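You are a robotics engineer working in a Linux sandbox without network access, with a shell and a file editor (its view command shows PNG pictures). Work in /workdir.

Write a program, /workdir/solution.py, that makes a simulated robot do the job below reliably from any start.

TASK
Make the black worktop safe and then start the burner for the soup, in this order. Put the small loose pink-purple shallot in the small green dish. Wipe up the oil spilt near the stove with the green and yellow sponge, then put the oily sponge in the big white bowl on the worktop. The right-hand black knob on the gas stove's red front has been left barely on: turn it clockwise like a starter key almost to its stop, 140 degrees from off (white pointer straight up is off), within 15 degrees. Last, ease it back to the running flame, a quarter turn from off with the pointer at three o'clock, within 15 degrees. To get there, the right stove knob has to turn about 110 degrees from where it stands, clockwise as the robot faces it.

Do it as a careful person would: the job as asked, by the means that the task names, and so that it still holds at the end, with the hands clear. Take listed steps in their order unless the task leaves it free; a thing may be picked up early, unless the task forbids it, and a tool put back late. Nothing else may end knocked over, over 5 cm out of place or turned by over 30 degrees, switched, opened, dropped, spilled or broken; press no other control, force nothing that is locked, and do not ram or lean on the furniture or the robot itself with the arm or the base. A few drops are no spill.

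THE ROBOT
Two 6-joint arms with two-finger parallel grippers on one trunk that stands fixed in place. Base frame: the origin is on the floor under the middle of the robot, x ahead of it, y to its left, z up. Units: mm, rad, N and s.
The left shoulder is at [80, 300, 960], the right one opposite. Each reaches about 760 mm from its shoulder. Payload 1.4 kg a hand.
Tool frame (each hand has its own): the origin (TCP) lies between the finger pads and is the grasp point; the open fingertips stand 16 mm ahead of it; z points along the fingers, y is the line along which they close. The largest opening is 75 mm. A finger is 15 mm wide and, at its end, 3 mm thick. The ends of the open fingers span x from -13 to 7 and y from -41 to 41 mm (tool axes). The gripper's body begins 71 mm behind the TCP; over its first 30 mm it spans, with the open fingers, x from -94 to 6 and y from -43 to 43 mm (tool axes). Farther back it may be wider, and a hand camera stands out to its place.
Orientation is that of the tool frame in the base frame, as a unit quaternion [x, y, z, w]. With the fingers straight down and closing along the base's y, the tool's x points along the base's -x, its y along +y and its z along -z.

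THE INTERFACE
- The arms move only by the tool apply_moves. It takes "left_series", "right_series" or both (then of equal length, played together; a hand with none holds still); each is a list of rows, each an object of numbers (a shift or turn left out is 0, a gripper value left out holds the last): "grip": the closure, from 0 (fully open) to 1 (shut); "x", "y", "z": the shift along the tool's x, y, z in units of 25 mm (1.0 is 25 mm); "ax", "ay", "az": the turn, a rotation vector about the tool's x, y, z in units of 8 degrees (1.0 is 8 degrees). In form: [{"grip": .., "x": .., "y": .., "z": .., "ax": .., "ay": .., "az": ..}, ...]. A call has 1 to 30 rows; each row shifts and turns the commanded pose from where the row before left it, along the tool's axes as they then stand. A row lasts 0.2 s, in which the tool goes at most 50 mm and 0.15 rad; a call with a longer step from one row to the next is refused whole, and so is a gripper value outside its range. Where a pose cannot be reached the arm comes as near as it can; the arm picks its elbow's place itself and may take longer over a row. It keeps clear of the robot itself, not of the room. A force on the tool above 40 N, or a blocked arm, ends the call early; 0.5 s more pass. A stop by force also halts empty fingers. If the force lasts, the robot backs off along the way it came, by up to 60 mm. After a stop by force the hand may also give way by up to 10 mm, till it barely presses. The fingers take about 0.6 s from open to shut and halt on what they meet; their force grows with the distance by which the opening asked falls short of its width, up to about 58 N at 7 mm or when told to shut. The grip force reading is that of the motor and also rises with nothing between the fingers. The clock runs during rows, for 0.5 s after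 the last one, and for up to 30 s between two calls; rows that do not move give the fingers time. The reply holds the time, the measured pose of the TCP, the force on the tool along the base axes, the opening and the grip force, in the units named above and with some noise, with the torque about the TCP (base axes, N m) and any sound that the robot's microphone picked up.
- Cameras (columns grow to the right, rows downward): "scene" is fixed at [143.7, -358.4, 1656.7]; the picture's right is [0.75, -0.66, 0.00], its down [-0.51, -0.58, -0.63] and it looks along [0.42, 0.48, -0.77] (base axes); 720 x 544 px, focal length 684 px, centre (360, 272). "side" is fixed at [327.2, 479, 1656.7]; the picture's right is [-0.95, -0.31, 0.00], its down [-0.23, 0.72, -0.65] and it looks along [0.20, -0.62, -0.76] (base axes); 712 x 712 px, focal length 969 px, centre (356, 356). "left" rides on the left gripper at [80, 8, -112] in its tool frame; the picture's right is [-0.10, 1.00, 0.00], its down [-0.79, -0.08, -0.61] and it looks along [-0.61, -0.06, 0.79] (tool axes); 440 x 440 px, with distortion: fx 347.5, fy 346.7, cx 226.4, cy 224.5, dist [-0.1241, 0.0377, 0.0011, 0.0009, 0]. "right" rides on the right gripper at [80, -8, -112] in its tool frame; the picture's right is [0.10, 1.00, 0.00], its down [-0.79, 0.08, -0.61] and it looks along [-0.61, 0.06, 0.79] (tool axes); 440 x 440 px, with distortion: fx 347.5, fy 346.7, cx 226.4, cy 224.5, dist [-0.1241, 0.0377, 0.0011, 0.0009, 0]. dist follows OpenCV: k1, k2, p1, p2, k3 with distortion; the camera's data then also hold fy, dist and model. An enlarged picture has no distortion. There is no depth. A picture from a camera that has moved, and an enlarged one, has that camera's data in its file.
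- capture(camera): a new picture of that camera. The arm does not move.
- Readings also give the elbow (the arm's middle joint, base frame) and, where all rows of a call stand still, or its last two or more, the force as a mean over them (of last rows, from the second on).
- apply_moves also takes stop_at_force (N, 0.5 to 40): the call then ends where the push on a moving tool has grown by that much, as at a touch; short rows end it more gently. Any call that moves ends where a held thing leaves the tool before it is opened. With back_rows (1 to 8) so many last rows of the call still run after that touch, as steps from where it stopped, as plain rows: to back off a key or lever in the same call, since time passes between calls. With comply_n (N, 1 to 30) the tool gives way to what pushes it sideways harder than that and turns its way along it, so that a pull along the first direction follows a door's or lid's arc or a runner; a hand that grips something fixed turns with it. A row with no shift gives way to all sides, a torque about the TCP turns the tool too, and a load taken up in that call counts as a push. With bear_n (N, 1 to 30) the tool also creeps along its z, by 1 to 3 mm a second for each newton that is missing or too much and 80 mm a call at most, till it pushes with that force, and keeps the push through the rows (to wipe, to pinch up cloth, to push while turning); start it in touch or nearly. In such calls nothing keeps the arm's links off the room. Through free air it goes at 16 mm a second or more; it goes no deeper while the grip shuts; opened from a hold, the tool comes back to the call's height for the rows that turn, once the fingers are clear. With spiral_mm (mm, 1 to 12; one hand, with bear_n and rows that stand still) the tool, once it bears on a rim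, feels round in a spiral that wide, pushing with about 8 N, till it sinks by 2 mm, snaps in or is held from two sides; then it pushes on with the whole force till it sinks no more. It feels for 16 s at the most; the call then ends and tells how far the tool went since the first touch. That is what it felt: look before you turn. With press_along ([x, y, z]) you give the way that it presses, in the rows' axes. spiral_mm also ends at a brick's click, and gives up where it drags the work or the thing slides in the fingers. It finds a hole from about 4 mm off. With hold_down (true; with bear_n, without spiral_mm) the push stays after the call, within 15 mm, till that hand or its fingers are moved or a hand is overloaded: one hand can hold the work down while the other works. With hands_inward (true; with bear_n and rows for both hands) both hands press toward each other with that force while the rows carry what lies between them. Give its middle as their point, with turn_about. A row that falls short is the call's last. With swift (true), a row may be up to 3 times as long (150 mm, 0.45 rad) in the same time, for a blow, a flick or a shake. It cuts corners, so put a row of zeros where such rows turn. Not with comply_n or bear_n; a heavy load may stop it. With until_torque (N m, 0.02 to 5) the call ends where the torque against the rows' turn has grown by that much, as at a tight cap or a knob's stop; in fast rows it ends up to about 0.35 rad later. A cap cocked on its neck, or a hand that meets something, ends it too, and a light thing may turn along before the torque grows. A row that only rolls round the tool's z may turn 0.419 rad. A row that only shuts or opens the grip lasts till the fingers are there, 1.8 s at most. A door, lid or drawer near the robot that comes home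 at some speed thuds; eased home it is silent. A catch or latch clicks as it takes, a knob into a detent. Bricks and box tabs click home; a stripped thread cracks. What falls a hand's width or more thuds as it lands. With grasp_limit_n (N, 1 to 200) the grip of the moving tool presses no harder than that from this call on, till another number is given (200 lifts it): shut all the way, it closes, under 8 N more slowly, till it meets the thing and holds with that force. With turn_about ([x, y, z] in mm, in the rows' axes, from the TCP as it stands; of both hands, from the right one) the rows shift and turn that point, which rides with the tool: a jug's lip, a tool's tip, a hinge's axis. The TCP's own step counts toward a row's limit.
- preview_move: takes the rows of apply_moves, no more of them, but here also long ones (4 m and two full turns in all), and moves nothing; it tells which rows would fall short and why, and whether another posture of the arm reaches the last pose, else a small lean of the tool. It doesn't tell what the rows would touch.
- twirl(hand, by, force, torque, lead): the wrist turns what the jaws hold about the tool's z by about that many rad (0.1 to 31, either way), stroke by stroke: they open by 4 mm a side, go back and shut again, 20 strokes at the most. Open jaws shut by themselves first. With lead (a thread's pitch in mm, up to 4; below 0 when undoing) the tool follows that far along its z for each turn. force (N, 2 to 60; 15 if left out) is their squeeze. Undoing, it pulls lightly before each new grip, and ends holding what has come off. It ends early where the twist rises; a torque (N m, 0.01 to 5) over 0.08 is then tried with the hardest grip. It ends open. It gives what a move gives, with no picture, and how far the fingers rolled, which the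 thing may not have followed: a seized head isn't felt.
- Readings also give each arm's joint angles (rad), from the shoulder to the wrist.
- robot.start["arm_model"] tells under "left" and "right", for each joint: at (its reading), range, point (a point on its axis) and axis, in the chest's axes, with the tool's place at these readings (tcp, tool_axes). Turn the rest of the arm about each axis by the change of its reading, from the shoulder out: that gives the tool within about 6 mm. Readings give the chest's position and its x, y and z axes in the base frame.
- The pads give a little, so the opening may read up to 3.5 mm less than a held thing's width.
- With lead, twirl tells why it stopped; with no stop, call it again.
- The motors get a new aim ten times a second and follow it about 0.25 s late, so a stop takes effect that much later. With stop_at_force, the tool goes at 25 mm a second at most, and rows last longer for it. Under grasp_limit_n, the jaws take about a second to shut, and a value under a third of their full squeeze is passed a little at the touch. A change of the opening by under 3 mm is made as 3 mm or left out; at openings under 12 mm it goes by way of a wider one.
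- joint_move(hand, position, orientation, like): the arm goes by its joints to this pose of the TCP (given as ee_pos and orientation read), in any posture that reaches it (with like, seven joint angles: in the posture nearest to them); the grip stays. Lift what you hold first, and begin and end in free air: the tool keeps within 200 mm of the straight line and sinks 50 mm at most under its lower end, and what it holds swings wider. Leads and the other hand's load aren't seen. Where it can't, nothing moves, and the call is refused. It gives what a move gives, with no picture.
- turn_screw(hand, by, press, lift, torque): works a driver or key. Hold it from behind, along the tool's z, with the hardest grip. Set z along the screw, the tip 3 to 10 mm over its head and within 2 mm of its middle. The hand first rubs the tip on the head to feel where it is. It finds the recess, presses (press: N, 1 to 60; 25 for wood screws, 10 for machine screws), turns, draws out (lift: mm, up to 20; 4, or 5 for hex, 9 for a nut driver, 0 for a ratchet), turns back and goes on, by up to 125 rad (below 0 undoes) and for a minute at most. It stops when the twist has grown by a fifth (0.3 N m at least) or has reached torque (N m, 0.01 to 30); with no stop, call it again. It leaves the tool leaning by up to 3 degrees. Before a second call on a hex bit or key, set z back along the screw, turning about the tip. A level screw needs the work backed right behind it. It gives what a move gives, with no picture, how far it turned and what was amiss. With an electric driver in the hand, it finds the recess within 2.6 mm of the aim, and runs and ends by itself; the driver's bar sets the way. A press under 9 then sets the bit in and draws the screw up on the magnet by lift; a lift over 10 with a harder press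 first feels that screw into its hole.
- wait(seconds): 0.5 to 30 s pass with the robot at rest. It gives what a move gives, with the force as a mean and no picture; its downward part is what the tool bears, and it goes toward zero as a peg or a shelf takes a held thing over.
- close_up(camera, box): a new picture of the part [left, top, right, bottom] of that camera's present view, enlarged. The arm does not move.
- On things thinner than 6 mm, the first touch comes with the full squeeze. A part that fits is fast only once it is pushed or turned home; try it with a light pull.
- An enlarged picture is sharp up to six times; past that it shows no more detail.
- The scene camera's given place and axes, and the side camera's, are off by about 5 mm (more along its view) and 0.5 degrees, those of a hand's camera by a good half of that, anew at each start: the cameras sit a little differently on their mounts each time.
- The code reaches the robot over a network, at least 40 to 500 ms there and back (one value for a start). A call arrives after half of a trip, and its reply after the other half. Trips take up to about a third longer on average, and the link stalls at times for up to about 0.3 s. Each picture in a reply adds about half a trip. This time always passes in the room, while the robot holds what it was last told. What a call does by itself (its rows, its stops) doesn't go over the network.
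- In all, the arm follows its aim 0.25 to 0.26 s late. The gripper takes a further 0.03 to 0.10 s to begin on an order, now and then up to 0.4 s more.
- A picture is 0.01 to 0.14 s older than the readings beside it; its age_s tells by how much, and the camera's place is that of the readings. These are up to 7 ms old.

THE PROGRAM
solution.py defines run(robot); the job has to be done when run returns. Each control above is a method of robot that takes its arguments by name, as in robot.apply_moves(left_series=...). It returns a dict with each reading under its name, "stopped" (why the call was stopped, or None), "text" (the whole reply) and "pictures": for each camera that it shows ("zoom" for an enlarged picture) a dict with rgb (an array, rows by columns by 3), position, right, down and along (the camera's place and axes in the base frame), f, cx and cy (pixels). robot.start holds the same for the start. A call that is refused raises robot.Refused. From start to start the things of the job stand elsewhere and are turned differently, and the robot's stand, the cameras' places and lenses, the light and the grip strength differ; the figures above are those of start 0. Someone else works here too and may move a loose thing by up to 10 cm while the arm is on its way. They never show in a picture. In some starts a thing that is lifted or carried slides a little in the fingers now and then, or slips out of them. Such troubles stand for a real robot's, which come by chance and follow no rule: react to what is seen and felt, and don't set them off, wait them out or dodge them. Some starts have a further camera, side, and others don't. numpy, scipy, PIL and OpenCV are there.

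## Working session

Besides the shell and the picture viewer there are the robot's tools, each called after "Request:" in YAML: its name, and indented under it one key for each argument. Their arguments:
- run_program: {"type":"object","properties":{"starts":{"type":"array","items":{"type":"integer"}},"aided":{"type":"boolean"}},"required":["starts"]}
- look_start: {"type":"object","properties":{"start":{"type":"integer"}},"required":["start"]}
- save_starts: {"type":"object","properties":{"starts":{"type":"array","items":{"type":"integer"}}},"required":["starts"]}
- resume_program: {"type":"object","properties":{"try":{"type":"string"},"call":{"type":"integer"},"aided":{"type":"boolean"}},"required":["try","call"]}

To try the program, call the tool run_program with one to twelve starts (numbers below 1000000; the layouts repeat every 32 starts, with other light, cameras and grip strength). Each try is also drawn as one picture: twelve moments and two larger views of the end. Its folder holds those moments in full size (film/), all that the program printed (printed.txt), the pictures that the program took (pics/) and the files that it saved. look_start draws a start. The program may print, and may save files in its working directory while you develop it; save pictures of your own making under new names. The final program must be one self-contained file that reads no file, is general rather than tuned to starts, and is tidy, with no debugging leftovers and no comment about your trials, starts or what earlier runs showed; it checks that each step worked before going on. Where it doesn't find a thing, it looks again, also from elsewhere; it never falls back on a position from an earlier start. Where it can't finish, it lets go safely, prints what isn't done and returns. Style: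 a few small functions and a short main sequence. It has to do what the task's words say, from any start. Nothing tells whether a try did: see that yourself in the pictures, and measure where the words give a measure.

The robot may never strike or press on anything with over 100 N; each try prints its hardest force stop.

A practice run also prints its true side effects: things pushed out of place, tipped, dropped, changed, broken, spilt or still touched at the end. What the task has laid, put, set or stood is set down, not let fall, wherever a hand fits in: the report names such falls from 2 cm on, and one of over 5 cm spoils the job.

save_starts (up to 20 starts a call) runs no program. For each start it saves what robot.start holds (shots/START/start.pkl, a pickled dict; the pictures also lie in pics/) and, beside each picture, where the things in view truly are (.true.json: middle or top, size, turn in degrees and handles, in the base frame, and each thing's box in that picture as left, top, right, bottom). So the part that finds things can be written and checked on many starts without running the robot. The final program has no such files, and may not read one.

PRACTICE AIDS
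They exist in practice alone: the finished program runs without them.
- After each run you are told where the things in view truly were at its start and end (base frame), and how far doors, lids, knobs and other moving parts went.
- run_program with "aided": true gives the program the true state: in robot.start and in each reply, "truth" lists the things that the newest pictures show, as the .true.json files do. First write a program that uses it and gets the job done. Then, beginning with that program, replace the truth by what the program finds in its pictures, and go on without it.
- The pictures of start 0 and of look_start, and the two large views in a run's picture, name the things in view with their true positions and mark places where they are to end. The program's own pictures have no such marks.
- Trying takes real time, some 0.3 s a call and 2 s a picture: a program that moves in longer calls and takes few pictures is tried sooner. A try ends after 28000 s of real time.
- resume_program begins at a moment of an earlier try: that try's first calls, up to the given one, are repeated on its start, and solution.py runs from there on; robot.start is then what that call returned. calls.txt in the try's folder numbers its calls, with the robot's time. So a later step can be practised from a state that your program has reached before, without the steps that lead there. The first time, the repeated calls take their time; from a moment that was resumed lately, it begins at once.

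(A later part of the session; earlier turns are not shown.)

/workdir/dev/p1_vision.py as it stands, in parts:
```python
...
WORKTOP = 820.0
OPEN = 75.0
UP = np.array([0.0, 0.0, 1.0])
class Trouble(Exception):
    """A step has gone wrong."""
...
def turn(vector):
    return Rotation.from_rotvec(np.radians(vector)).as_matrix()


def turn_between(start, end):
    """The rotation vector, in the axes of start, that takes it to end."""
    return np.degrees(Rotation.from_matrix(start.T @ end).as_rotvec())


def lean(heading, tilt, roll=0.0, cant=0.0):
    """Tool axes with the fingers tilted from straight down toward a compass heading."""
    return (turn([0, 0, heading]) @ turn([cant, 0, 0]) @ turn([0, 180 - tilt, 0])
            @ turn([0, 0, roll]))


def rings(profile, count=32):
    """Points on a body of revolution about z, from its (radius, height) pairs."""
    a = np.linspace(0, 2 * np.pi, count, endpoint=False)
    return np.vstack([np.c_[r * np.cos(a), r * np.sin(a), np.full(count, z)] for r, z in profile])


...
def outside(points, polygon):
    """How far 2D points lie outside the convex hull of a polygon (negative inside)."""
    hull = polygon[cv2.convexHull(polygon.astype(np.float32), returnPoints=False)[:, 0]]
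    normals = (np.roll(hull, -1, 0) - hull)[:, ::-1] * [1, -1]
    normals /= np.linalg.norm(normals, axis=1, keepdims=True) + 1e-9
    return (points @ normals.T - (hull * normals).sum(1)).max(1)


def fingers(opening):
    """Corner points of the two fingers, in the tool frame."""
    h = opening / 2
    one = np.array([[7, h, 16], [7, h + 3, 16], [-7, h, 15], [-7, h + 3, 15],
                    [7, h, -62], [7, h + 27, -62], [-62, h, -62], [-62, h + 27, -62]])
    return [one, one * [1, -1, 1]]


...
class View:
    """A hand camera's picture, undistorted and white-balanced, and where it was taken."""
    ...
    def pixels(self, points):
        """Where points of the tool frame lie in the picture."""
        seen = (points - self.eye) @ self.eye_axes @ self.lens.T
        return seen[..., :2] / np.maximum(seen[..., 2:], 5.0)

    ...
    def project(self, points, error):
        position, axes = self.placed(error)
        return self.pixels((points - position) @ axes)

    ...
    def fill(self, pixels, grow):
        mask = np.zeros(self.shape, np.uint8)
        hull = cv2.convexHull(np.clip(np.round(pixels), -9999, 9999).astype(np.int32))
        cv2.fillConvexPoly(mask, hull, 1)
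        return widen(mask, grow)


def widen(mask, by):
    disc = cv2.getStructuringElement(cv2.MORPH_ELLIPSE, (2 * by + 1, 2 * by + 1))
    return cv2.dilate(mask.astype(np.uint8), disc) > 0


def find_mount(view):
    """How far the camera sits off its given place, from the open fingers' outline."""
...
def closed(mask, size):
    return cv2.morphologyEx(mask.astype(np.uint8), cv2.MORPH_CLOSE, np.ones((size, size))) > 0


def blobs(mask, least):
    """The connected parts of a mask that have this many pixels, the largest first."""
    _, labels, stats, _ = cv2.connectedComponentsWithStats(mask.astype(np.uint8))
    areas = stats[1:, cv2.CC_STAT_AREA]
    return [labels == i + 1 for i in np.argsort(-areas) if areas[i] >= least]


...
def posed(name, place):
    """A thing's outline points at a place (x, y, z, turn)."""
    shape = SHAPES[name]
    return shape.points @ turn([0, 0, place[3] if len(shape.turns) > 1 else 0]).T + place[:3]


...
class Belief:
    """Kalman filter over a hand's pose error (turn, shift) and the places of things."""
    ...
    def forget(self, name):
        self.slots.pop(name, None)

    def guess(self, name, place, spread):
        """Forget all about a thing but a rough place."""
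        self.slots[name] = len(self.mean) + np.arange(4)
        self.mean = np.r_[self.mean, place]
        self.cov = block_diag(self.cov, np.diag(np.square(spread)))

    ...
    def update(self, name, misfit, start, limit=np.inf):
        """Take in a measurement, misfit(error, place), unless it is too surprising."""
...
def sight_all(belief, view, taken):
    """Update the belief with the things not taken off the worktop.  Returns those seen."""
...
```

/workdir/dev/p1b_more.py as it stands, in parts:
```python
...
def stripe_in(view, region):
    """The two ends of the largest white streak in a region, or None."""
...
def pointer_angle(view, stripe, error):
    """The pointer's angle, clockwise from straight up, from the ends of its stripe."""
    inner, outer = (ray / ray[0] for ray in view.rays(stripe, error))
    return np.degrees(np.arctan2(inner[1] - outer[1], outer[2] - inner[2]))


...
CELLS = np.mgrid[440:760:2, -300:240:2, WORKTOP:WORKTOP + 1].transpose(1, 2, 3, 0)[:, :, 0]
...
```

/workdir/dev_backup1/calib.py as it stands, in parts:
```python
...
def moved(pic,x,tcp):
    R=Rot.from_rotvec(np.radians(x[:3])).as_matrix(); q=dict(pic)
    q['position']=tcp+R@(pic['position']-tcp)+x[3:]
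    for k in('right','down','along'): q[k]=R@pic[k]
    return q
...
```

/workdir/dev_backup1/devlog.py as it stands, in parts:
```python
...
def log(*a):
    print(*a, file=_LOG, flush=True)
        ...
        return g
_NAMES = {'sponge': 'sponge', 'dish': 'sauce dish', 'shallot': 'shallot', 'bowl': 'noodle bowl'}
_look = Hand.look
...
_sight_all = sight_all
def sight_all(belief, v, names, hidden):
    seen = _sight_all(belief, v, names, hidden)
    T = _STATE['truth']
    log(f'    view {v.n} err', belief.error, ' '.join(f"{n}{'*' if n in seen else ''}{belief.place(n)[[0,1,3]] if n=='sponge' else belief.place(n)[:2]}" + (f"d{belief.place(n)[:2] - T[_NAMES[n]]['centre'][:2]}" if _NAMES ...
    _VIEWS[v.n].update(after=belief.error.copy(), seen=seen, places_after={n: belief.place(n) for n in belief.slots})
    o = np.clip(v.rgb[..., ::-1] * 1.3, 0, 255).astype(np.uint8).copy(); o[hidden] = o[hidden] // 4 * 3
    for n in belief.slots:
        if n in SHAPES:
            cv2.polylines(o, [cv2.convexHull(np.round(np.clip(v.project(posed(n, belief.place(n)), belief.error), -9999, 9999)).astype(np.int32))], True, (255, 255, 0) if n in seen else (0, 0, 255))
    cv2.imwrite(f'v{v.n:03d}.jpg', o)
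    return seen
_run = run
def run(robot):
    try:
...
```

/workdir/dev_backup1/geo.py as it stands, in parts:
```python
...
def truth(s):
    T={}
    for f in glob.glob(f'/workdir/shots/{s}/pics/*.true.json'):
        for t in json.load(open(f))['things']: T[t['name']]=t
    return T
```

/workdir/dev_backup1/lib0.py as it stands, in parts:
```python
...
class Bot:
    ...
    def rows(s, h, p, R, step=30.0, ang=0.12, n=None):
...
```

View /workdir/dev/m1.png

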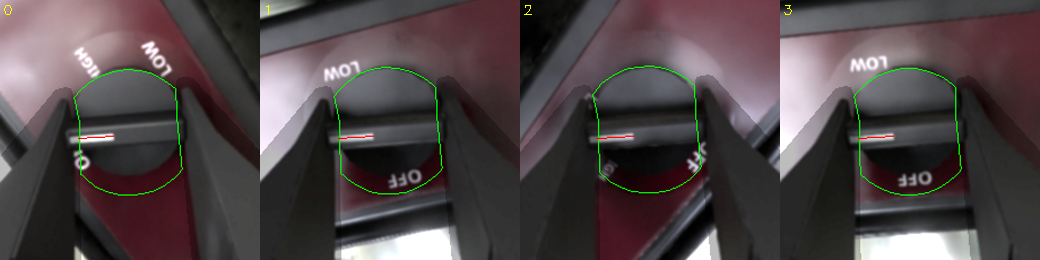

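```bash
cd /workdir; cat > dev/p2_hand.py <<'EOF'


# ---------------------------------------------------------------- the hands

# A held thing: its name, its place and axes in the tool frame, and the pose it was taken in.
Load = namedtuple('Load', 'name origin axes home')
BODY = np.array([[[-94, -48, -101], [8, 48, -71]], [[-115, -38, -200], [0, 38, -101]],
                 [[0, -22, -128], [97, 22, -96]]])


def hand_boxes(opening):
    """Boxes (low corner, high corner) in the tool frame that enclose the hand."""
    h = opening / 2
    finger = np.array([[[-13, h, 2], [7, h + 4, 16]], [[-30, h, -18], [7, h + 9.5, 2]],
                       [[-45, h, -38], [7, h + 18, -18]], [[-66, h, -71], [7, h + 27, -38]]])
    return np.vstack([np.sort(finger * [1, -1, 1], 1), finger, BODY])


def gap(points, boxes):
    """The least distance between some points and some boxes; below 0 inside."""
    beyond = np.maximum(boxes[:, 0] - points[:, None], points[:, None] - boxes[:, 1])
    distances = np.linalg.norm(np.maximum(beyond, 0), axis=2) + np.minimum(beyond.max(2), 0)
    return distances.min(initial=np.inf)


def between(start, end, share):
    """The pose part of the way from one pose to another."""
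    spin = turn_between(start[1], end[1])
    return start[0] + share * (end[0] - start[0]), start[1] @ turn(share * spin)


class Hand:
    """One arm with its camera.  Poses given to it and by it are believed true poses."""

    def __init__(self, robot, side):
        self.robot, self.side, self.reply = robot, side, robot.start
        self.belief, self.load, self.put_away = Belief(), None, set()
        self.mount = np.zeros(3)
        self.mount = find_mount(self.view_in(robot.start))
        self.pillar = np.array(robot.start['arm_model'][side]['point'][1]) - [20, 0, 0]
        self.pillar += robot.start['chest position']

    def reading(self, name):
        return np.array(self.reply[f'{self.side}_{name}'], float)

    @property
    def opening(self):
        return float(self.reading('grip_width'))

    def read_pose(self):
        return self.reading('ee_pos'), Rotation.from_quat(self.reading('orientation')).as_matrix()

    def pose(self):
        position, axes = self.read_pose()
        return position + self.belief.error[3:], turn(self.belief.error[:3]) @ axes

    def as_read(self, position, axes):
        return position - self.belief.error[3:], turn(-self.belief.error[:3]) @ axes

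    def heading(self, position):
        """The compass direction from the shoulder to a place."""
        return np.degrees(np.arctan2(*(position[:2] - self.pillar[:2])[::-1]))

    def reach(self, position, axes):
        """How far a pose lies inside the arm's limits, in mm or degrees; below 0 outside."""
        position, axes = self.as_read(position, axes)
        wrist = position + axes @ [-44, 0, -166.3]
        plane = turn([0, 0, self.heading(wrist)])
        (out, _, up), (x, y, z) = (wrist - self.pillar) @ plane, axes.T @ plane
        pitch = np.arctan2(z[0], z[2]) % (2 * np.pi)
        hinge = np.array([np.cos(pitch), 0, -np.sin(pitch)])
        out, up = out - 20 - 74 * np.sin(pitch), up - 74 * np.cos(pitch)
        span = np.hypot(out, up)
        bend = np.arccos(min(1, (span ** 2 + 252.3 ** 2 - 264 ** 2) / (2 * span * 252.3)))
        joints = (pitch - np.arctan2(out, up) - bend - 0.2403, np.arcsin(z[1]),
                  np.arctan2(hinge @ y, hinge @ x))
        return min(512 - span, *(np.array([88, 88, 118]) - abs(np.degrees(joints))))

    def load_points(self):
        """The outline of the held thing, in the tool frame."""
        return SHAPES[self.load.name].points @ self.load.axes.T + self.load.origin

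    def view_in(self, reply):
        return View(reply['pictures'][self.side], *self.read_pose(), self.opening, self.mount)

    def look(self):
        return self.view_in(self.robot.capture(camera=self.side))

    def play(self, rows, **options):
        """Run rows, and make sure that they ran to their end and the load is still there."""
        for first in range(0, len(rows), 30):
            series = {f'{self.side}_series': rows[first:first + 30]}
            self.reply = self.robot.apply_moves(**series, **options)
            if self.load and (self.opening < 8 or 'left the' in (self.reply['stopped'] or '')):
                name, self.load = self.load.name, None
                raise Trouble(f'the {name} has slipped out of the fingers')
            if self.reply['stopped']:
                raise Trouble(f"the {self.side} arm was stopped: {self.reply['stopped']}")

    def follow(self, poses, pace, **options):
        """Go through poses in straight lines, at this many mm a row."""
        rows, (position, axes) = [], self.read_pose()
        for pose in poses:
            aim, aim_axes = self.as_read(*pose)
            way, spin = aim - position, turn_between(axes, aim_axes)
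            count = 1 + int(max(np.linalg.norm(way), 4 * np.linalg.norm(spin)) / pace)
            for _ in range(count):
                step = np.r_[way @ axes / 25, spin / 8] / count
                rows.append(dict(zip(('x', 'y', 'z', 'ax', 'ay', 'az'), step.tolist())))
                axes = axes @ turn(spin / count)
            position = aim
        self.play(rows + [{'x': 0.0}] * 2, **options)

    def move(self, position, axes, within=6.0, pace=25.0):
        """Go to a pose and make up for the joints' give, but do not push on."""
        for done in range(4):
            now, now_axes = self.pose()
            off = np.linalg.norm(turn_between(now_axes, axes))
            if np.linalg.norm(position - now) < within and off < 0.5 + within / 2:
                break
            if done and np.linalg.norm(self.reading('ft_force')) > 25:
                break
            self.follow([(position, axes)], pace)

    def rise(self, height):
        position, axes = self.pose()
        if position[2] < height:
            self.move(np.r_[position[:2], height], axes, pace=12)

    def grip(self, opening, force=200):
        """Set the opening, or shut on a thing with this force.  Returns the opening."""
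        self.play([{'grip': 1 - opening / OPEN}] + [{'x': 0.0}] * 3, grasp_limit_n=force)
        return self.opening

    def release(self, opening):
        self.load = None
        self.grip(opening)
EOF
cat > dev/p3_steps.py <<'EOF'


# ---------------------------------------------------------------- looking and reaching

SPOTS = [np.array([x, y, WORKTOP]) for x, y in
         ((640, -230), (700, -60), (580, -100), (570, -290), (740, -190), (600, 40))]


def things(hand, but=()):
    """The outline points of the things known to stand on the worktop."""
    return {name: posed(name, hand.belief.place(name))
            for name in SHAPES if name in hand.belief.slots and name not in but}


def obstacles(hand, but=()):
    """Points on the outlines of those things, and on the edges between them."""
    edges = [np.linspace(points, np.roll(points, 1, 0), 6 if name == 'sponge' else 1)
             for name, points in things(hand, but).items()]
    return np.vstack([np.zeros((0, 3))] + [edge.reshape(-1, 3) for edge in edges])


def best_pose(hand, options, opening, points):
    """Of options (position, axes, cost), the best, and if it is both in reach and clear."""
    boxes, rated = hand_boxes(opening), []
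    for position, axes, cost in options:
        reach = min(hand.reach(position + lift * UP, axes) for lift in (0, 30))
        room = position[2] + (BODY * axes[2]).min(1).sum(1).min() - WORKTOP + 6
        if reach > -15:
            room = min(room, gap((points - position) @ axes, boxes))
        merit = 4 * min(reach, 8) + 3 * min(room, 14) - cost - 1000 * (reach <= -15)
        rated.append((merit, position, axes, reach > 0 and room > 5))
    return max(rated, key=lambda option: option[0])[1:]


def travel(hand, position, axes, within=10.0):
    """Go to a pose by the lowest way on which hand and load clear the things on the worktop."""
    def room(position, axes):
        local = (points - position) @ axes
        least = gap(local, hand_boxes(hand.opening))
        if hand.load:
            outline = SHAPES[hand.load.name].points
            box = np.array([[outline.min(0), outline.max(0)]])
            least = min(least, gap((local - hand.load.origin) @ hand.load.axes, box))
        return least
    points, start = obstacles(hand), hand.pose()
    line = [between(start, (position, axes), share) for share in np.linspace(0, 1, 9)]
    for height in range(875, 965, 10):
        way = [(np.r_[place[:2], max(place[2], height)], turned) for place, turned in line]
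        if min(room(*pose) for pose in way[1:-1]) > 15:
            break
    hand.rise(height - 6)
    if way[-1][0][2] > position[2] or start[0][2] < position[2]:
        hand.follow([between(hand.pose(), way[-1], 0.0)][:0] + [pose for pose in way[2::2]], 25)
    hand.move(position, axes, within, pace=20)


def watch(hand):
    """Take a picture and update the belief.  Returns the view and the things seen."""
    view = hand.look()
    if hand.load:
        view.blind |= view.fill(view.pixels(hand.load_points()), 8)
    taken = hand.put_away | ({hand.load.name} if hand.load else set())
    return view, sight_all(hand.belief, view, taken)


def look_at(hand, point, distance, swing=0):
    """Watch a point in the part of the picture that the fingers leave free."""
    options = []
    for tilt in range(15, 61, 5):
        axes = lean(hand.heading(point) + swing, tilt)
        eye = point - distance * axes @ [-0.31, 0, 0.95]
        options.append((eye - axes @ [80, 0, -112], axes, abs(tilt - 22) / 2))
    travel(hand, *best_pose(hand, options, hand.opening, obstacles(hand))[:2], within=15)
    return watch(hand)


def find(hand, name, near):
    """See a thing from here, or else from other places.  Returns the view that shows it."""
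    view, seen = watch(hand)
    spots = sorted(SPOTS, key=lambda spot: np.linalg.norm(spot - near))
    farther = 80 if name == 'bowl' else 0
    for spot, distance, swing in ([(near, 290, 0)] + [(spot, 340, 0) for spot in spots]
                                  + [(spot, 280, 25) for spot in spots]):
        if name in seen:
            return view
        view, seen = look_at(hand, spot, distance + farther, swing)
    raise Trouble(f'the {name} is nowhere to be seen')


def whereabouts(hand, name):
    place = hand.belief.place(name)
    return SPOTS[0] if place is None else place[:3]


def close_in(hand, name, plan, stages):
    """Come to a planned pose at a thing in stages, each with a look; start over if it moved."""
    for _ in range(5):
        find(hand, name, whereabouts(hand, name))
        position, axes = plan(hand)
        first = place = hand.belief.place(name)
        for number, (height, within) in enumerate(stages):
            for _ in range(2):
                aimed, spin = place, turn([0, 0, place[3] - first[3]])
                aim = place[:3] + spin @ (position - first[:3]) + height * UP, spin @ axes
                hand.move(*aim, within, pace=8) if number else travel(hand, *aim, within)
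                watch(hand)
                place = hand.belief.place(name)
                shift = np.inf if place is None else np.linalg.norm((place - aimed) * [1, 1, 1, 0.7])
                if not within < shift < 15:
                    break
            if shift >= 15:
                hand.rise(position[2] + stages[0][0])
                break
        else:
            return
    raise Trouble(f'the {name} does not stay in its place')


def take(hand, name, force, widths):
    """Shut the fingers on a thing and lift it off the worktop."""
    (position, axes), place = hand.pose(), hand.belief.place(name)
    if not widths[0] < hand.grip(0, force) < widths[1]:
        raise Trouble(f'the fingers have missed the {name}')
    origin = (place[:3] - position) @ axes * [1, 0, 1]
    hand.load = Load(name, origin, axes.T @ turn([0, 0, place[3]]), (position, axes))
    hand.belief.forget(name)
    hand.rise(position[2] + 35)


def withdraw(hand, opening, height):
    """Let go of the load and draw the fingers out, up to a height."""
    hand.release(opening)
    position, axes = hand.pose()
    hand.move(position + 25 * UP - 15 * axes[:, 2], axes, pace=8)
    hand.rise(height)
    hand.grip(OPEN)


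def lies_in(hand, name, vessel, height):
    """Whether a thing's colours show inside a vessel's rim, at this height."""
    if vessel not in hand.belief.slots:
        return False
    hand.put_away.add(name)
    look_at(hand, whereabouts(hand, vessel), 380 if vessel == 'bowl' else 260)
    view = find(hand, vessel, whereabouts(hand, vessel))
    place, error = hand.belief.place(vessel), hand.belief.error
    radius = 0.8 * SHAPES[vessel].points[:, 0].max()
    inside = view.fill(view.project(rings([(radius, height)]) + place[:3], error), 0)
    shown = np.any([colour(view.rgb) for colour in SHAPES[name].colours], 0) & inside & ~view.blind
    whole = view.fill(view.project(posed(name, place), error), 0)
    if shown.sum() < 0.25 * whole.sum():
        hand.put_away.remove(name)
    return name in hand.put_away


# ---------------------------------------------------------------- the shallot

def plan_shallot_grasp(hand):
    place, options = hand.belief.place('shallot')[:3], []
    for swing, tilt in product(range(-40, 41, 10), range(20, 51, 5)):
        axes = lean(hand.heading(place) + swing, tilt)
        tip = -(axes @ [7, 0, 16])[2] + 3
        position = place + 13 * UP + axes[:, 2] * (tip - 13) / axes[2, 2]
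        options.append((position, axes, 0.2 * abs(swing) + 0.3 * abs(tilt - 30)))
    return best_pose(hand, options, 56, obstacles(hand, ['shallot']))[:2]


def plan_shallot_release(hand):
    place, options = hand.belief.place('dish')[:3], []
    middle = hand.load.origin + hand.load.axes @ (13 * UP)
    for swing, tilt, height in product(range(-40, 31, 10), range(30, 66, 5), (26, 31, 36)):
        axes = lean(hand.heading(place) + swing, tilt)
        options.append((place + height * UP - axes @ middle, axes,
                        0.15 * abs(swing) + 0.2 * tilt + height))
    return best_pose(hand, options, 40, obstacles(hand, ['dish']))[:2]


def put_shallot_in_dish(hand, notes):
    if not hand.load:
        if notes.get('shallot taken') and lies_in(hand, 'shallot', 'dish', 20):
            return
        find(hand, 'dish', whereabouts(hand, 'dish'))
        hand.grip(56)
        close_in(hand, 'shallot', plan_shallot_grasp, [(70, 6), (30, 3), (0, 2.5)])
        notes['shallot taken'] = True
        take(hand, 'shallot', 15, (18, 38))
    close_in(hand, 'dish', plan_shallot_release, [(40, 4), (15, 3), (0, 2.5)])
    withdraw(hand, 40, 900)
    if not lies_in(hand, 'shallot', 'dish', 20):
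        raise Trouble('the shallot is not in the dish')


# ---------------------------------------------------------------- the sponge

def sponge_grasp(hand):
    """The best pose for taking the sponge by its long sides, and whether it is a safe one."""
    place, options = hand.belief.place('sponge'), []
    for flip, tilt, back, cant in product((0, 180), (45, 50), (10, 20), (0, -6, 6)):
        heading = (place[3] + flip + 180) % 360 - 180
        options.append((place[:3] + turn([0, 0, heading]) @ [-back, 0, 21],
                        lean(heading, tilt, 0, cant),
                        50 - tilt + 0.3 * back + abs(cant) + 0.05 * abs(heading)))
    return best_pose(hand, options, OPEN, obstacles(hand, ['sponge']))


def straighten_sponge(hand):
    """Press the fingertips on the sponge and twist it to point away from the shoulder."""
    def twist(hand):
        place = hand.belief.place('sponge')
        return np.clip((hand.heading(place) - place[3] + 90) % 180 - 90, -70, 70)

    def pressing(hand, swing):
        place = hand.belief.place('sponge')[:3]
        axes = lean(hand.heading(place) + swing, 35)
        return place + 23 * UP - axes @ [3, 0, 16], axes
    hand.grip(48)
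    close_in(hand, 'sponge', lambda hand: pressing(hand, -twist(hand) / 2), [(70, 6), (35, 4)])
    angle, place = twist(hand), hand.belief.place('sponge')
    hand.follow([pressing(hand, -angle / 2)], 6)
    hand.follow([pressing(hand, swing) for swing in np.linspace(-angle / 2, angle / 2, 8)[1:]], 16)
    hand.belief.guess('sponge', place + [0, 0, 0, angle], (15, 15, 0.3, 20))
    hand.rise(900)
    look_at(hand, place[:3], 260)


def take_sponge(hand):
    for _ in range(2):
        find(hand, 'sponge', whereabouts(hand, 'sponge'))
        if sponge_grasp(hand)[2]:
            break
        straighten_sponge(hand)
    hand.grip(OPEN)
    close_in(hand, 'sponge', lambda hand: sponge_grasp(hand)[:2], [(70, 6), (38, 2.5), (0, 2.5)])
    take(hand, 'sponge', 18, (12, 64))
    if (hand.load.axes @ [1, 0, 0])[2] < 0:
        hand.load = hand.load._replace(axes=hand.load.axes @ turn([0, 0, 180]))


def see_oil(hand, point, swings):
    """Which cells of the worktop show oil, and which were seen at all, in views of a point."""
    maps = []
    for swing in swings:
        view, _ = look_at(hand, point, 290, swing)
        outlines = things(hand)
        if hand.load:
            position, axes = hand.pose()
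            outlines[hand.load.name] = hand.load_points() @ axes.T + position
        maps.append(oil_map(hand.belief, view, outlines))
    excess = np.ma.masked_invalid(maps).mean(0)
    return (excess > 2.5).filled(False), ~np.ma.getmaskarray(excess)


def find_oil(hand):
    """The cells that the puddle covers."""
    for y in (0, -110, 90, -200):
        point = np.array([585, y, WORKTOP])
        for swings in ((0,), (-5, 25)):
            puddles = blobs(closed(see_oil(hand, point, swings)[0], 3), 350)
            if not puddles:
                break
            point = CELLS[puddles[0]].mean(0)
        else:
            return puddles[0]
    raise Trouble('the oil is nowhere to be seen')


def wipe(hand, oil):
    """Rub the held sponge to and fro over some cells."""
    load, middle = hand.load, CELLS[oil].mean(0)
    options = [(middle + turn([0, 0, heading]) @ ([15, 45, 0] - load.axes.T @ load.origin),
                turn([0, 0, heading]) @ load.axes.T, abs(heading - 20)) for heading in range(10, 41, 5)]
    axes = best_pose(hand, options, hand.opening, obstacles(hand))[1]
    level = axes @ load.axes
    (near, right), (far, left) = np.percentile((CELLS[oil] - middle) @ level[:, :2], (0.5, 99.5), 0)
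    lane, aside = (near + far) / 2, max(12, (far - near) / 2 - 32)

    def over(ahead, across, height):
        return middle + level @ [ahead, across, height] - axes @ load.origin, axes
    travel(hand, *over(lane, right + 10, 35))
    hand.move(*over(lane, right + 10, 6), within=4, pace=8)
    press = {'bear_n': 6, 'press_along': (-UP @ hand.read_pose()[1]).tolist()}
    hand.play([{'x': 0.0}] * 6, **press)
    height = hand.pose()[0][2] - over(0, 0, 0)[0][2]
    ends = [left + 4, left + 4, right - 4, right - 4, left + 4, left + 4, right - 4]
    lanes = lane + aside * np.array([0, -1, -1, 1, 1, 0, 0])
    hand.follow([over(ahead, across, height) for ahead, across in zip(lanes, ends)], 12, **press)
    hand.rise(880)


def wipe_up_oil(hand, notes):
    if 'oil' not in notes:
        notes['oil'] = notes['left'] = find_oil(hand)
    if not hand.load:
        take_sponge(hand)
    wipe(hand, notes['oil'] | notes['left'])
    oily, seen = see_oil(hand, CELLS[notes['oil']].mean(0), (15, 40))
    left = np.any([np.zeros_like(oily)] + blobs(oily & widen(notes['oil'], 10), 12), 0)
    if left.sum() > 0.03 * notes['oil'].sum() or seen[notes['oil']].mean() < 0.8:
        notes['left'] = left
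        raise Trouble('some oil is left')


def plan_sponge_release(hand):
    place, options = hand.belief.place('bowl')[:3], []
    for swing, tilt, height, ahead in product((0, -12, 12), range(45, 76, 5), range(32, 61, 4), (0, 12)):
        heading = hand.heading(place) + swing
        axes = lean(heading, tilt)
        position = place + turn([0, 0, heading]) @ [ahead, 0, height] - axes @ hand.load.origin
        options.append((position, axes, height + 0.3 * (tilt + ahead) + 0.2 * abs(swing)))
    return best_pose(hand, options, 70, obstacles(hand))[:2]


def put_sponge_in_bowl(hand, notes):
    if not hand.load:
        if lies_in(hand, 'sponge', 'bowl', 60):
            return
        take_sponge(hand)
    close_in(hand, 'bowl', plan_sponge_release, [(70, 6), (0, 3)])
    withdraw(hand, 70, 950)
    if not lies_in(hand, 'sponge', 'bowl', 60):
        raise Trouble('the sponge is not in the bowl')


# ---------------------------------------------------------------- the burner

def find_knob(hand):
    for x, y, heading in ((470, 200, -5), (440, 130, -10), (440, 270, 0), (400, 200, -5)):
        hand.move(np.array([x, y, 960.0]), lean(heading, 50), within=12)
        if sight_knob(hand.belief, hand.look()):
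            return
    raise Trouble('the knob is nowhere to be seen')


def take_knob(hand):
    """Take the knob's bar by its ends, with the camera under the hand."""
    for back, up, within in ((110, 20, 6), (50, 0, 3), (15, 0, 2), (0, 0, 2)):
        place = hand.belief.place('knob')
        hand.move(place[:3] + [-12 - back, 0, up], turn([place[3] - 92, 0, 0]) @ lean(0, 68),
                  within, pace=25 if back > 40 else 6)
        if back:
            sight_knob(hand.belief, hand.look())
    if not 36 < hand.grip(0, 40) < 48:
        raise Trouble('the fingers have missed the knob')


def read_pointer(hand):
    """The angle of the knob between the fingers."""
    view = hand.look()
    bar = view.fill(view.pixels(np.array(list(product((-10, 8), (-24, 24), (-4,))))), 0)
    stripe = stripe_in(view, bar & ~view.blind)
    if stripe is None:
        raise Trouble("the knob's pointer is not to be seen")
    return (pointer_angle(view, stripe, hand.belief.error) + 15) % 180 - 15


def turn_knob(hand, aim, pace):
    for _ in range(4):
        missing = aim - read_pointer(hand)
        if abs(missing) < 5:
            return
        position, axes = hand.pose()
        hand.follow([(position, turn([missing, 0, 0]) @ axes)], pace)
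    raise Trouble(f'the knob does not turn to {aim} degrees')


def leave_knob(hand):
    hand.grip(62)
    position, axes = hand.pose()
    if position[0] > 500:
        hand.move(position - [60, 0, 0], axes, pace=12)


def start_burner(hand, notes):
    leave_knob(hand)
    find_knob(hand)
    take_knob(hand)
    if not notes.get('lit'):
        turn_knob(hand, 139, 20)
        notes['lit'] = True
    turn_knob(hand, 91, 12)
    leave_knob(hand)
    if not sight_knob(hand.belief, hand.look()):
        find_knob(hand)
    if abs(hand.belief.place('knob')[3] - 91) > 10:
        raise Trouble('the knob is not at the running flame')


# ---------------------------------------------------------------- the job

def survey(hand, notes):
    for spot in SPOTS[:2]:
        look_at(hand, spot, 400)


def recover(hand):
    """Get an empty hand open and up, clear of the things."""
    if hand.side == 'left':
        leave_knob(hand)
    elif not hand.load:
        hand.grip(max(hand.opening, 56))
        hand.rise(920)
    else:
        hand.rise(880)


def persist(step, hand, notes):
    for attempt in range(5, -1, -1):
        try:
            return step(hand, notes)
        except Trouble as trouble:
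            if not attempt:
                raise
            print(f'Trying again, as {trouble}.')
            recover(hand)


def stand_down(hand):
    """Put back what the hand still holds, and take it away from the worktop."""
    if hand.load:
        position, axes = hand.load.home
        travel(hand, position + 35 * UP, axes)
        hand.move(position + 3 * UP, axes, within=3, pace=6)
        withdraw(hand, OPEN, 920)
    recover(hand)
    travel(hand, np.array([400, 250 if hand.side == 'left' else -250, 980.0]), lean(0, 15), 25)


def run(robot):
    left, right, notes = Hand(robot, 'left'), Hand(robot, 'right'), {}
    steps = [('look over the worktop', survey, right),
             ('put the shallot in the dish', put_shallot_in_dish, right),
             ('wipe up the oil', wipe_up_oil, right),
             ('put the sponge in the bowl', put_sponge_in_bowl, right),
             ('start the burner', start_burner, left)]
    try:
        while steps:
            if steps[0][2] is left:
                stand_down(right)
                left.move(np.array([400, 260, 980.0]), lean(0, 15), within=20)
            persist(*steps[0][1:], notes)
            steps.pop(0)
    except (Trouble, robot.Refused) as trouble:
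        print(f"Stopped, as {trouble}.  Not done: {', '.join(step[0] for step in steps)}.")
    for hand in (right, left):
        stand_down(hand)
EOF
python3 - <<'EOF'
p='/workdir/dev/devlog.py'; s=open(p).read()
s=s.replace("'bowl': 'noodle bowl'}","'bowl': 'noodle bowl', 'garlic': 'bag of garlic'}")
s=s.replace('''def sight_all(belief, v, names, hidden):
    seen = _sight_all(belief, v, names, hidden)
''','''def sight_all(belief, v, taken):
    seen = _sight_all(belief, v, taken); hidden = v.blind; _VIEWS[v.n].update(taken=set(taken), blind=np.packbits(v.blind))
''')
s=s.replace("_run = run\n",'''def _trace(name):
    f = globals()[name]
    def g(*a, **k):
        log('>', name, *[np.round(x, 1) if isinstance(x, np.ndarray) else x for x in a[1:] if isinstance(x, (str, int, float)) or (isinstance(x, np.ndarray) and x.shape == (3,))])
        r = f(*a, **k)
        if name in ('lies_in', 'read_pointer'): log('<', name, r)
        return r
    globals()[name] = g
for _n in 'look_at find close_in take withdraw lies_in straighten_sponge take_sponge find_oil wipe take_knob turn_knob read_pointer leave_knob recover stand_down put_shallot_in_dish wipe_up_oil put_sponge_in_bowl start_burner'.split(): _trace(_n)
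_best_pose = best_pose
def best_pose(hand, options, opening, points):
    p, R, ok = _best_pose(hand, options, opening, points)
    log('    best', p, 'head %.0f tilt %.0f' % (np.degrees(np.arctan2(R[1, 2], R[0, 2])), np.degrees(np.arccos(-R[2, 2]))), 'reach %.0f gap %.0f' % (hand.reach(p, R), min(999, gap((points - p) @ R, hand_boxes(opening)))), ok)
    return p, R, ok
_oil_map = oil_map
def oil_map(belief, v, th):
    m = _oil_map(belief, v, th)
    o = cv2.applyColorMap(np.clip(np.nan_to_num(m) * 20 + 60, 0, 255).astype(np.uint8), cv2.COLORMAP_JET); o[np.isnan(m)] = 0
    cv2.imwrite(f'oil{v.n:03d}.png', o[::-1, ::-1]); _VIEWS[v.n].update(things=th)
    log('    oil cells', int((np.nan_to_num(m) > 2.5).sum()))
    return m
_sight_knob = sight_knob
def sight_knob(belief, v):
    r = _sight_knob(belief, v); K = _STATE['truth'].get('right stove knob')
    log(f'    view {v.n} knob', r, belief.error, belief.place('knob'), belief.place('knob') - np.r_[K['centre'], K['now']] if K and belief.slots else '')
    cv2.imwrite(f'v{v.n:03d}.jpg', np.clip(v.rgb[..., ::-1] * 1.3, 0, 255).astype(np.uint8))
    return r
_print = print
def print(*a):
    _print(*a); log('!!', *a)
_run = run
''')
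open(p,'w').write(s)
EOF
cat > dev/build.sh <<'EOF'
#!/bin/bash
cd /workdir
if [ "$1" = final ]; then cat dev/p1_vision.py dev/p1b_more.py dev/p2_hand.py dev/p3_steps.py > solution.py
else cat dev/p1_vision.py dev/p1b_more.py dev/p2_hand.py dev/p3_steps.py dev/devlog.py > solution.py; fi
python3 -c "import ast;ast.parse(open('/workdir/solution.py').read())" && python3 -m pyflakes solution.py 2>/dev/null | grep -v redefinition
wc -l solution.py
EOF
chmod +x dev/build.sh
python3 - <<'EOF'
p='/workdir/dev/p3_steps.py'; s=open(p).read()
a=s.index("    hand.rise(height - 6)"); b=s.index("def watch(hand)")
s=s[:a]+'''    hand.rise(height - 6)
    if min(start[0][2], position[2]) < height:
        hand.follow(way[2::2], 25)
    hand.move(position, axes, within, pace=20)


'''+s[b:]
open(p,'w').write(s)
EOF
dev/build.sh; python3 -c "
import sys; sys.path.insert(0,'/workdir'); import os; os.chdir('/tmp'); import solution"
```

```text
1145 solution.py
```

Request:
run_program:
  starts: [0,3]
  aided: true

```text
start 0: the program crashed; ended at 0 s after 0 calls; force stops 0; side effects: bench sponge was laid on the spill, not wiped over it; picture: runs/007_start0/film.png
truly, at the start (base frame, mm): shallot middle [527.0, -100.0, 833.0], turned -33.0 degrees; sauce dish middle [645.0, -208.0, 831.0], turned -10.0 degrees; sponge middle [535.0, -196.0, 836.0]; noodle bowl middle [720.0, -50.0, 862.0], turned -90.0 degrees; right stove knob middle [603.0, 190.0, 892.0], turned to 30.0 degrees (shut 0.0, open 150.0); pot holder cloth middle [545.0, 265.0, 821.0], its own corners [[501.0, 367.0, 821.0], [492.0, 167.0, 821.0], [591.0, 163.0, 822.0], [600.0, 362.0, 821.0]], 100% lying open; bag of garlic middle [553.0, -380.0, 860.0], turned -90.0 degrees; lotus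 seed jar middle [610.0, -462.0, 885.0], turned -71.0 degrees; hand cream tube middle [560.0, -530.0, 935.0], turned -80.0 degrees; stove rag middle [546.0, 537.0, 821.0], its own corners [[479.0, 627.0, 821.0], [514.0, 431.0, 821.0], [612.0, 447.0, 822.0], [577.0, 644.0, 821.0]], 100% lying open; rice sack middle [290.0, -410.0, 597.0], turned -90.0 degrees; fermented tofu jar middle [637.0, -536.0, 870.0], turned -90.0 degrees; candied fruit tin middle [730.0, -380.0, 895.0], turned -80.0 degrees; bag of bags middle [449.0, -441.0, 601.0], turned -90.0 degrees; lime soda can middle [550.0, -630.0, 885.0], turned -75.0 degrees; bag of rice crackers middle [731.0, -380.0, 1020.0], turned -80.0 degrees
truly, at the end (base frame, mm): shallot middle [527.0, -100.0, 833.0], turned -33.0 degrees; sauce dish middle [645.0, -208.0, 831.0], turned -10.0 degrees; sponge middle [535.0, -196.0, 836.0]; noodle bowl middle [720.0, -50.0, 862.0], turned -90.0 degrees; right stove knob middle [603.0, 190.0, 892.0], turned to 30.0 degrees (shut 0.0, open 150.0); pot holder cloth middle [545.0, 265.0, 821.0], its own corners [[501.0, 367.0, 821.0], [492.0, 167.0, 821.0], [591.0, 163.0, 822.0], [600.0, 362.0, 821.0]], 100% lying open; bag of garlic middle [553.0, -380.0, 860.0], turned -90.0 degrees; lotus seed jar middle [610.0, -462.0, 885.0], turned -71.0 degrees; hand cream tube middle [560.0, -530.0, 935.0], turned -80.0 degrees; stove rag middle [546.0, 537.0, 821.0], its own corners [[479.0, 627.0, 821.0], [514.0, 431.0, 821.0], [612.0, 447.0, 822.0], [577.0, 644.0, 821.0]], 100% lying open; rice sack middle [290.0, -410.0, 597.0], turned -90.0 degrees; fermented tofu jar middle [637.0, -536.0, 870.0], turned -90.0 degrees; candied fruit tin middle [730.0, -380.0, 895.0], turned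 -80.0 degrees; bag of bags middle [449.0, -441.0, 601.0], turned -90.0 degrees; lime soda can middle [550.0, -630.0, 885.0], turned -75.0 degrees; bag of rice crackers middle [731.0, -380.0, 1020.0], turned -80.0 degrees
truly, parts that move: right stove knob turns from 0 (shut) to 150 (open) degrees: 30 at the start, 30 to 30 on the way, 30 at the end
Traceback (most recent call last):
  File "solution.py", line 1142, in run
    _run(_Robot(robot))
    ~~~~^^^^^^^^^^^^^^^
  File "solution.py", line 1048, in run
    persist(*steps[0][1:], notes)
    ~~~~~~~^^^^^^^^^^^^^^^^^^^^^^
  File "solution.py", line 1017, in persist
    return step(hand, notes)
  File "solution.py", line 1000, in survey
    look_at(hand, spot, 400)
    ~~~~~~~^^^^^^^^^^^^^^^^^
  File "solution.py", line 1112, in g
    log('>', name, *[np.round(x, 1) if isinstance(x, np.ndarray) else x for x in a[1:] if isinstance(x, (str, int, float)) or (isinstance(x, np.ndarray) and x.shape == (3,))])
    ~~~^^^^^^^^^^^^^^^^^^^^^^^^^^^^^^^^^^^^^^^^^^^^^^^^^^^^^^^^^^^^^^^^^^^^^^^^^^^^^^^^^^^^^^^^^^^^^^^^^^^^^^^^^^^^^^^^^^^^^^^^^^^^^^^^^^^^^^^^^^^^^^^^^^^^^^^^^^^^^^^^^^^^^^^^
  File "solution.py", line 1061, in log
    print(*a, file=_LOG, flush=True)
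    ~~~~~^^^^^^^^^^^^^^^^^^^^^^^^^^^
TypeError: print() got an unexpected keyword argument 'file'

During handling of the above exception, another exception occurred:

Traceback (most recent call last):
  File "solution.py", line 1144, in run
    log(_tb.format_exc()); print(_tb.format_exc()[-600:])
    ~~~^^^^^^^^^^^^^^^^^^
  File "solution.py", line 1061, in log
    print(*a, file=_LOG, flush=True)
    ~~~~~^^^^^^^^^^^^^^^^^^^^^^^^^^^
TypeError: print() got an unexpected keyword argument 'file'

start 3: the program crashed; ended at 0 s after 0 calls; force stops 0; side effects: bench sponge was laid on the spill, not wiped over it; picture: runs/007_start3/film.png
truly, at the start (base frame, mm): shallot middle [557.0, -167.0, 833.0], turned -78.0 degrees; sauce dish middle [730.0, -200.0, 831.0], turned -90.0 degrees; sponge middle [600.0, -251.0, 836.0]; noodle bowl middle [770.0, -50.0, 862.0], turned -90.0 degrees; right stove knob middle [653.0, 190.0, 892.0], turned to 30.0 degrees (shut 0.0, open 150.0); pot holder cloth middle [595.0, 265.0, 821.0], its own corners [[551.0, 367.0, 821.0], [542.0, 167.0, 821.0], [641.0, 163.0, 822.0], [650.0, 362.0, 821.0]], 100% lying open; bag of garlic middle [603.0, -380.0, 860.0], turned -90.0 degrees; rice sack middle [340.0, -410.0, 597.0], turned -90.0 degrees; lotus seed jar middle [660.0, -462.0, 885.0], turned -71.0 degrees; hand cream tube middle [610.0, -530.0, 935.0], turned -80.0 degrees; stove rag middle [596.0, 537.0, 821.0], its own corners [[529.0, 627.0, 821.0], [564.0, 431.0, 821.0], [662.0, 447.0, 822.0], [627.0, 644.0, 821.0]], 100% lying open; bag of bags middle [499.0, -441.0, 601.0], turned -90.0 degrees; tan hand towel middle [286.0, 643.0, 800.0], its own corners [[159.0, 669.0, 714.0], [356.0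, 537.0, 713.0], [443.0, 673.0, 824.0], [244.0, 800.0, 823.0]], 64% lying open; fermented tofu jar middle [687.0, -536.0, 870.0], turned -90.0 degrees; lime soda can middle [600.0, -630.0, 885.0], turned -75.0 degrees; candied fruit tin middle [780.0, -380.0, 895.0], turned -80.0 degrees
truly, at the end (base frame, mm): shallot middle [557.0, -167.0, 833.0], turned -78.0 degrees; sauce dish middle [730.0, -200.0, 831.0], turned -90.0 degrees; sponge middle [600.0, -251.0, 836.0]; noodle bowl middle [770.0, -50.0, 862.0], turned -90.0 degrees; right stove knob middle [653.0, 190.0, 892.0], turned to 30.0 degrees (shut 0.0, open 150.0); pot holder cloth middle [595.0, 265.0, 821.0], its own corners [[551.0, 367.0, 821.0], [542.0, 167.0, 821.0], [641.0, 163.0, 822.0], [650.0, 362.0, 821.0]], 100% lying open; bag of garlic middle [603.0, -380.0, 860.0], turned -90.0 degrees; rice sack middle [340.0, -410.0, 597.0], turned -90.0 degrees; lotus seed jar middle [660.0, -462.0, 885.0], turned -71.0 degrees; hand cream tube middle [610.0, -530.0, 935.0], turned -80.0 degrees; stove rag middle [596.0, 537.0, 821.0], its own corners [[529.0, 627.0, 821.0], [564.0, 431.0, 821.0], [662.0, 447.0, 822.0], [627.0, 644.0, 821.0]], 100% lying open; bag of bags middle [499.0, -441.0, 601.0], turned -90.0 degrees; tan hand towel middle [286.0, 643.0, 800.0], its own corners [[159.0, 669.0, 714.0], [356.0, 537.0, 713.0], [443.0, 673.0, 824.0], [244.0, 800.0, 823.0]], 64% lying open; fermented tofu jar middle [687.0, -536.0, 870.0], turned -90.0 degrees; lime soda can middle [600.0, -630.0, 885.0], turned -75.0 degrees; candied fruit tin middle [780.0, -380.0, 895.0], turned -80.0 degrees
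truly, parts that move: right stove knob turns from 0 (shut) to 150 (open) degrees: 30 at the start, 30 to 30 on the way, 30 at the end
Traceback (most recent call last):
  File "solution.py", line 1142, in run
    _run(_Robot(robot))
    ~~~~^^^^^^^^^^^^^^^
  File "solution.py", line 1048, in run
    persist(*steps[0][1:], notes)
    ~~~~~~~^^^^^^^^^^^^^^^^^^^^^^
  File "solution.py", line 1017, in persist
    return step(hand, notes)
  File "solution.py", line 1000, in survey
    look_at(hand, spot, 400)
    ~~~~~~~^^^^^^^^^^^^^^^^^
  File "solution.py", line 1112, in g
    log('>', name, *[np.round(x, 1) if isinstance(x, np.ndarray) else x for x in a[1:] if isinstance(x, (str, int, float)) or (isinstance(x, np.ndarray) and x.shape == (3,))])
    ~~~^^^^^^^^^^^^^^^^^^^^^^^^^^^^^^^^^^^^^^^^^^^^^^^^^^^^^^^^^^^^^^^^^^^^^^^^^^^^^^^^^^^^^^^^^^^^^^^^^^^^^^^^^^^^^^^^^^^^^^^^^^^^^^^^^^^^^^^^^^^^^^^^^^^^^^^^^^^^^^^^^^^^^^^^
  File "solution.py", line 1061, in log
    print(*a, file=_LOG, flush=True)
    ~~~~~^^^^^^^^^^^^^^^^^^^^^^^^^^^
TypeError: print() got an unexpected keyword argument 'file'

During handling of the above exception, another exception occurred:

Traceback (most recent call last):
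  File "solution.py", line 1144, in run
    log(_tb.format_exc()); print(_tb.format_exc()[-600:])
    ~~~^^^^^^^^^^^^^^^^^^
  File "solution.py", line 1061, in log
    print(*a, file=_LOG, flush=True)
    ~~~~~^^^^^^^^^^^^^^^^^^^^^^^^^^^
TypeError: print() got an unexpected keyword argument 'file'
```

```bash
cd /workdir; sed -i "s/    print(\*a, file=_LOG, flush=True)/    _LOG.write(' '.join(map(str, a)) + '\\\\n'); _LOG.flush()/" dev/devlog.py; grep -n "_LOG.write" dev/devlog.py; wc -l dev/p*.py
cat > dev/mock.py <<'EOF'
"""Crude offline stand-in for the robot: python3 dev/mock.py START [slip=N] [move=name]"""
import sys,os,runpy,copy,time,numpy as np,cv2
sys.path.insert(0,'/workdir/dev'); import geo
from scipy.spatial.transform import Rotation as Ro
os.makedirs('/tmp/mock',exist_ok=True); os.chdir('/tmp/mock')
G=runpy.run_path('/workdir/solution.py'); posed,turn,rings,SH=G['posed'],G['turn'],G['rings'],G['SHAPES']
NM={'sponge':'sponge','dish':'sauce dish','shallot':'shallot','bowl':'noodle bowl','garlic':'bag of garlic'}
class Robot:
    class Refused(Exception): pass
    def __init__(s,n,opt):
        s.opt=opt; st=geo.start(n); T=geo.truth(n); s.T=T; s.t=0; s.calls=0; s.pics=0
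        s.P={h:np.array(st[h+'_ee_pos'],float) for h in ('left','right')}; s.R={h:Ro.from_quat(st[h+'_orientation']).as_matrix() for h in s.P}; s.w={h:75. for h in s.P}
        s.cam={h:((st['pictures'][h]['position']-s.P[h])@s.R[h], s.R[h].T@np.c_[tuple(st['pictures'][h][k] for k in ('right','down','along'))], st['pictures'][h]) for h in s.P}
        s.o={}
        for k,v in NM.items():
            if v not in T: continue
            yaw=0
            if k=='sponge':
                c=np.array(T[v]['corners'])[:,:2]; e=max((c[1]-c[0],c[2]-c[1]),key=np.linalg.norm); yaw=np.degrees(np.arctan2(e[1],e[0]))
            s.o[k]=[np.r_[T[v]['centre'][:2],820.],turn([0,0,yaw])]
        s.K=np.r_[np.array(T['right stove knob']['centre'])+[1.5,0,0],30.]
        g=np.mgrid[-45:46:3,-45:46:3].reshape(2,-1).T; g=g[np.linalg.norm(g,axis=1)<45]; s.oil=np.c_[g+s.K[:2]+[-48,-190],np.full(len(g),820.)]; s.n0=len(g)
        s.held=None; s.knob=False; s.carry=0
        s.start=dict(st); s.start['pictures']={h:s.render(h) for h in s.P}
    def pts(s,k): return SH[k].points@s.o[k][1].T+s.o[k][0]
    def render(s,h):
        e,A,pic=s.cam[h]; p=dict(pic); p['position']=s.P[h]+s.R[h]@e; W=s.R[h]@A; p['right'],p['down'],p['along']=W.T; p['dist']=[0]*5
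        im=np.full((440,440,3),45,np.uint8)
        def poly(P,c):
            if ((P-p['position'])@p['along']).min()<8: return
            cv2.fillConvexPoly(im,cv2.convexHull(np.clip(geo.project(p,P)*8,-9e4,9e4).astype(np.int32)),c,cv2.LINE_AA,3)
        for q in s.oil: poly(q+np.array([[2,2,0],[2,-2,0],[-2,2,0],[-2,-2,0]]),(50,51,44))
        poly(s.K[:3]+np.array([[10,y,z] for y in(-100,150) for z in(-38,30)]),(110,40,50)); poly(G['on_panel'](G['KNOB'],s.K),(30,30,30))
        poly(G['on_panel'](np.array([[x,y,15] for x in(5.2,19) for y in(-1,1)]),s.K),(240,240,240))
        col=dict(shallot=(190,110,120),sponge=(40,100,55),dish=(60,160,80),bowl=(220,220,220),garlic=(200,195,200))
        for k in sorted(s.o,key=lambda k:-np.linalg.norm(s.o[k][0]-p['position'])+(80 if s.o[k][0][2]>822 else 0)):
            if k=='sponge': poly(s.pts(k),(220,200,70)); poly(s.pts(k)[24:],col[k])
            else: poly(s.pts(k),col[k])
        for f in G['fingers'](s.w[h])+[np.array([[x,y,z] for x in(-94,8) for y in(-70,70) for z in(-66,-80)])]: poly(f@s.R[h].T+s.P[h],(60,60,60))
        p['rgb']=im; return p
    def capture(s,camera): s.pics+=1; return {'pictures':{camera:s.render(camera)}}
    def drop(s):
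        k=s.held[0]; s.held=None; o=s.o[k]; z0=o[0][2]; o[0][2]=820; o[1]=turn([0,0,np.degrees(np.arctan2(o[1][1,0],o[1][0,0]))])
        for v,r,z in (('dish',30,825),('bowl',70,843)):
            if np.linalg.norm(o[0][:2]-s.o[v][0][:2])<r: o[0][2]=z; print('  mock:',k,'in',v,'off',(o[0]-s.o[v][0])[:2].round())
        print('  mock: drop',k,'fall %.0f'%(z0-o[0][2]))
    def apply_moves(s,left_series=None,right_series=None,**k):
        h='left' if left_series else 'right'; rows=left_series or right_series; stop=None; s.calls+=1; assert 1<=len(rows)<=30
        for r in rows:
            d=np.array([r.get(a,0) for a in 'xyz'])*25; a=np.array([r.get('a'+a,0) for a in 'xyz'])*8; assert np.linalg.norm(d)<=50 and np.linalg.norm(a)<=8.59
            R0=s.R[h]; s.P[h]=s.P[h]+R0@d; s.R[h]=R0@turn(a); s.t+=.2; spin=R0@a
            if 'bear_n' in k and s.held: s.P[h][2]-=s.o['sponge'][0][2]-820
            if 'grip' in r:
                assert 0<=r['grip']<=1; s.w[h]=75*(1-r['grip'])
                if r['grip']==1:
                    for n,w in (('shallot',27),('sponge',33)):
                        if np.linalg.norm(s.o[n][0]+[0,0,15]-s.P[h])<w: s.w[h]=w; s.held=(n,(s.o[n][0]-s.P[h])@s.R[h],s.R[h].T@s.o[n][1])
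                    if np.linalg.norm(s.K[:3]-s.P[h])<20: s.w[h]=42; s.knob=True
                else:
                    s.knob=False
                    if s.held and h=='right': s.drop()
            if s.knob: s.K[3]+=spin[0]; s.top=max(getattr(s,'top',0),s.K[3])
            if h=='right' and not s.held and s.P[h][2]<866 and s.w[h]<50 and np.linalg.norm(s.o['sponge'][0][:2]-s.P[h][:2])<25: s.o['sponge'][1]=turn([0,0,spin[2]])@s.o['sponge'][1]
            if s.held and h=='right':
                n,o,A=s.held; s.o[n]=[s.P[h]+s.R[h]@o,s.R[h]@A]; s.carry+=1
                if n=='sponge' and s.o[n][0][2]<823:
                    L=abs((s.oil-s.o[n][0])@s.o[n][1]); s.oil=s.oil[(L[:,0]>46)|(L[:,1]>31)]
                if str(s.carry) in s.opt.get('slip','').split(','): s.drop(); s.w[h]=0; stop='the held thing left the tool'; break
            m=s.opt.get('move')
            if m and h=='right' and np.linalg.norm(s.o[m][0]-s.P[h])<float(s.opt.get('at',130)): s.o[m][0]=s.o[m][0]+[float(s.opt.get('dx',30)),float(s.opt.get('dy',60)),0]; s.opt.pop('move'); print('  mock: moved',m)
        rep={'time':round(s.t,1),'stopped':stop,'text':''}
        for h in s.P: rep.update({h+'_ee_pos':s.P[h].round(1).tolist(),h+'_orientation':Ro.from_matrix(s.R[h]).as_quat(),h+'_ft_force':[0,0,0],h+'_wrist_torque':0,h+'_grip_width':s.w[h],h+'_finger_force':0})
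        return rep
opt=dict(a.split('=') for a in sys.argv[2:])
for n in sys.argv[1].split(','):
    r=Robot(int(n),dict(opt)); t=time.time(); G['run'](r)
    print(n,'calls',r.calls,'pics',r.pics,'t %.0f cpu %.0f'%(r.t,time.time()-t),'oil',len(r.oil),'knob %.0f %.0f'%(getattr(r,'top',0),r.K[3]))
EOF
dev/build.sh; python3 dev/mock.py 0 2>&1 | tail -20 | cut -c1-220
```

```text
8:    _LOG.write(' '.join(map(str, a)) + '\n'); _LOG.flush()
  375 dev/p1_vision.py
   96 dev/p1b_more.py
  137 dev/p2_hand.py
  445 dev/p3_steps.py
 1053 total
1145 solution.py
  mock: shallot in dish off [2. 0.]
  mock: drop shallot fall 8
Trying again, as some oil is left.
Trying again, as some oil is left.
Trying again, as some oil is left.
Trying again, as some oil is left.
Trying again, as some oil is left.
Stopped, as some oil is left.  Not done: wipe up the oil, put the sponge in the bowl, start the burner.
  mock: drop sponge fall 2
0 calls 99 pics 38 t 177 cpu 6 oil 0 knob 0 30
```

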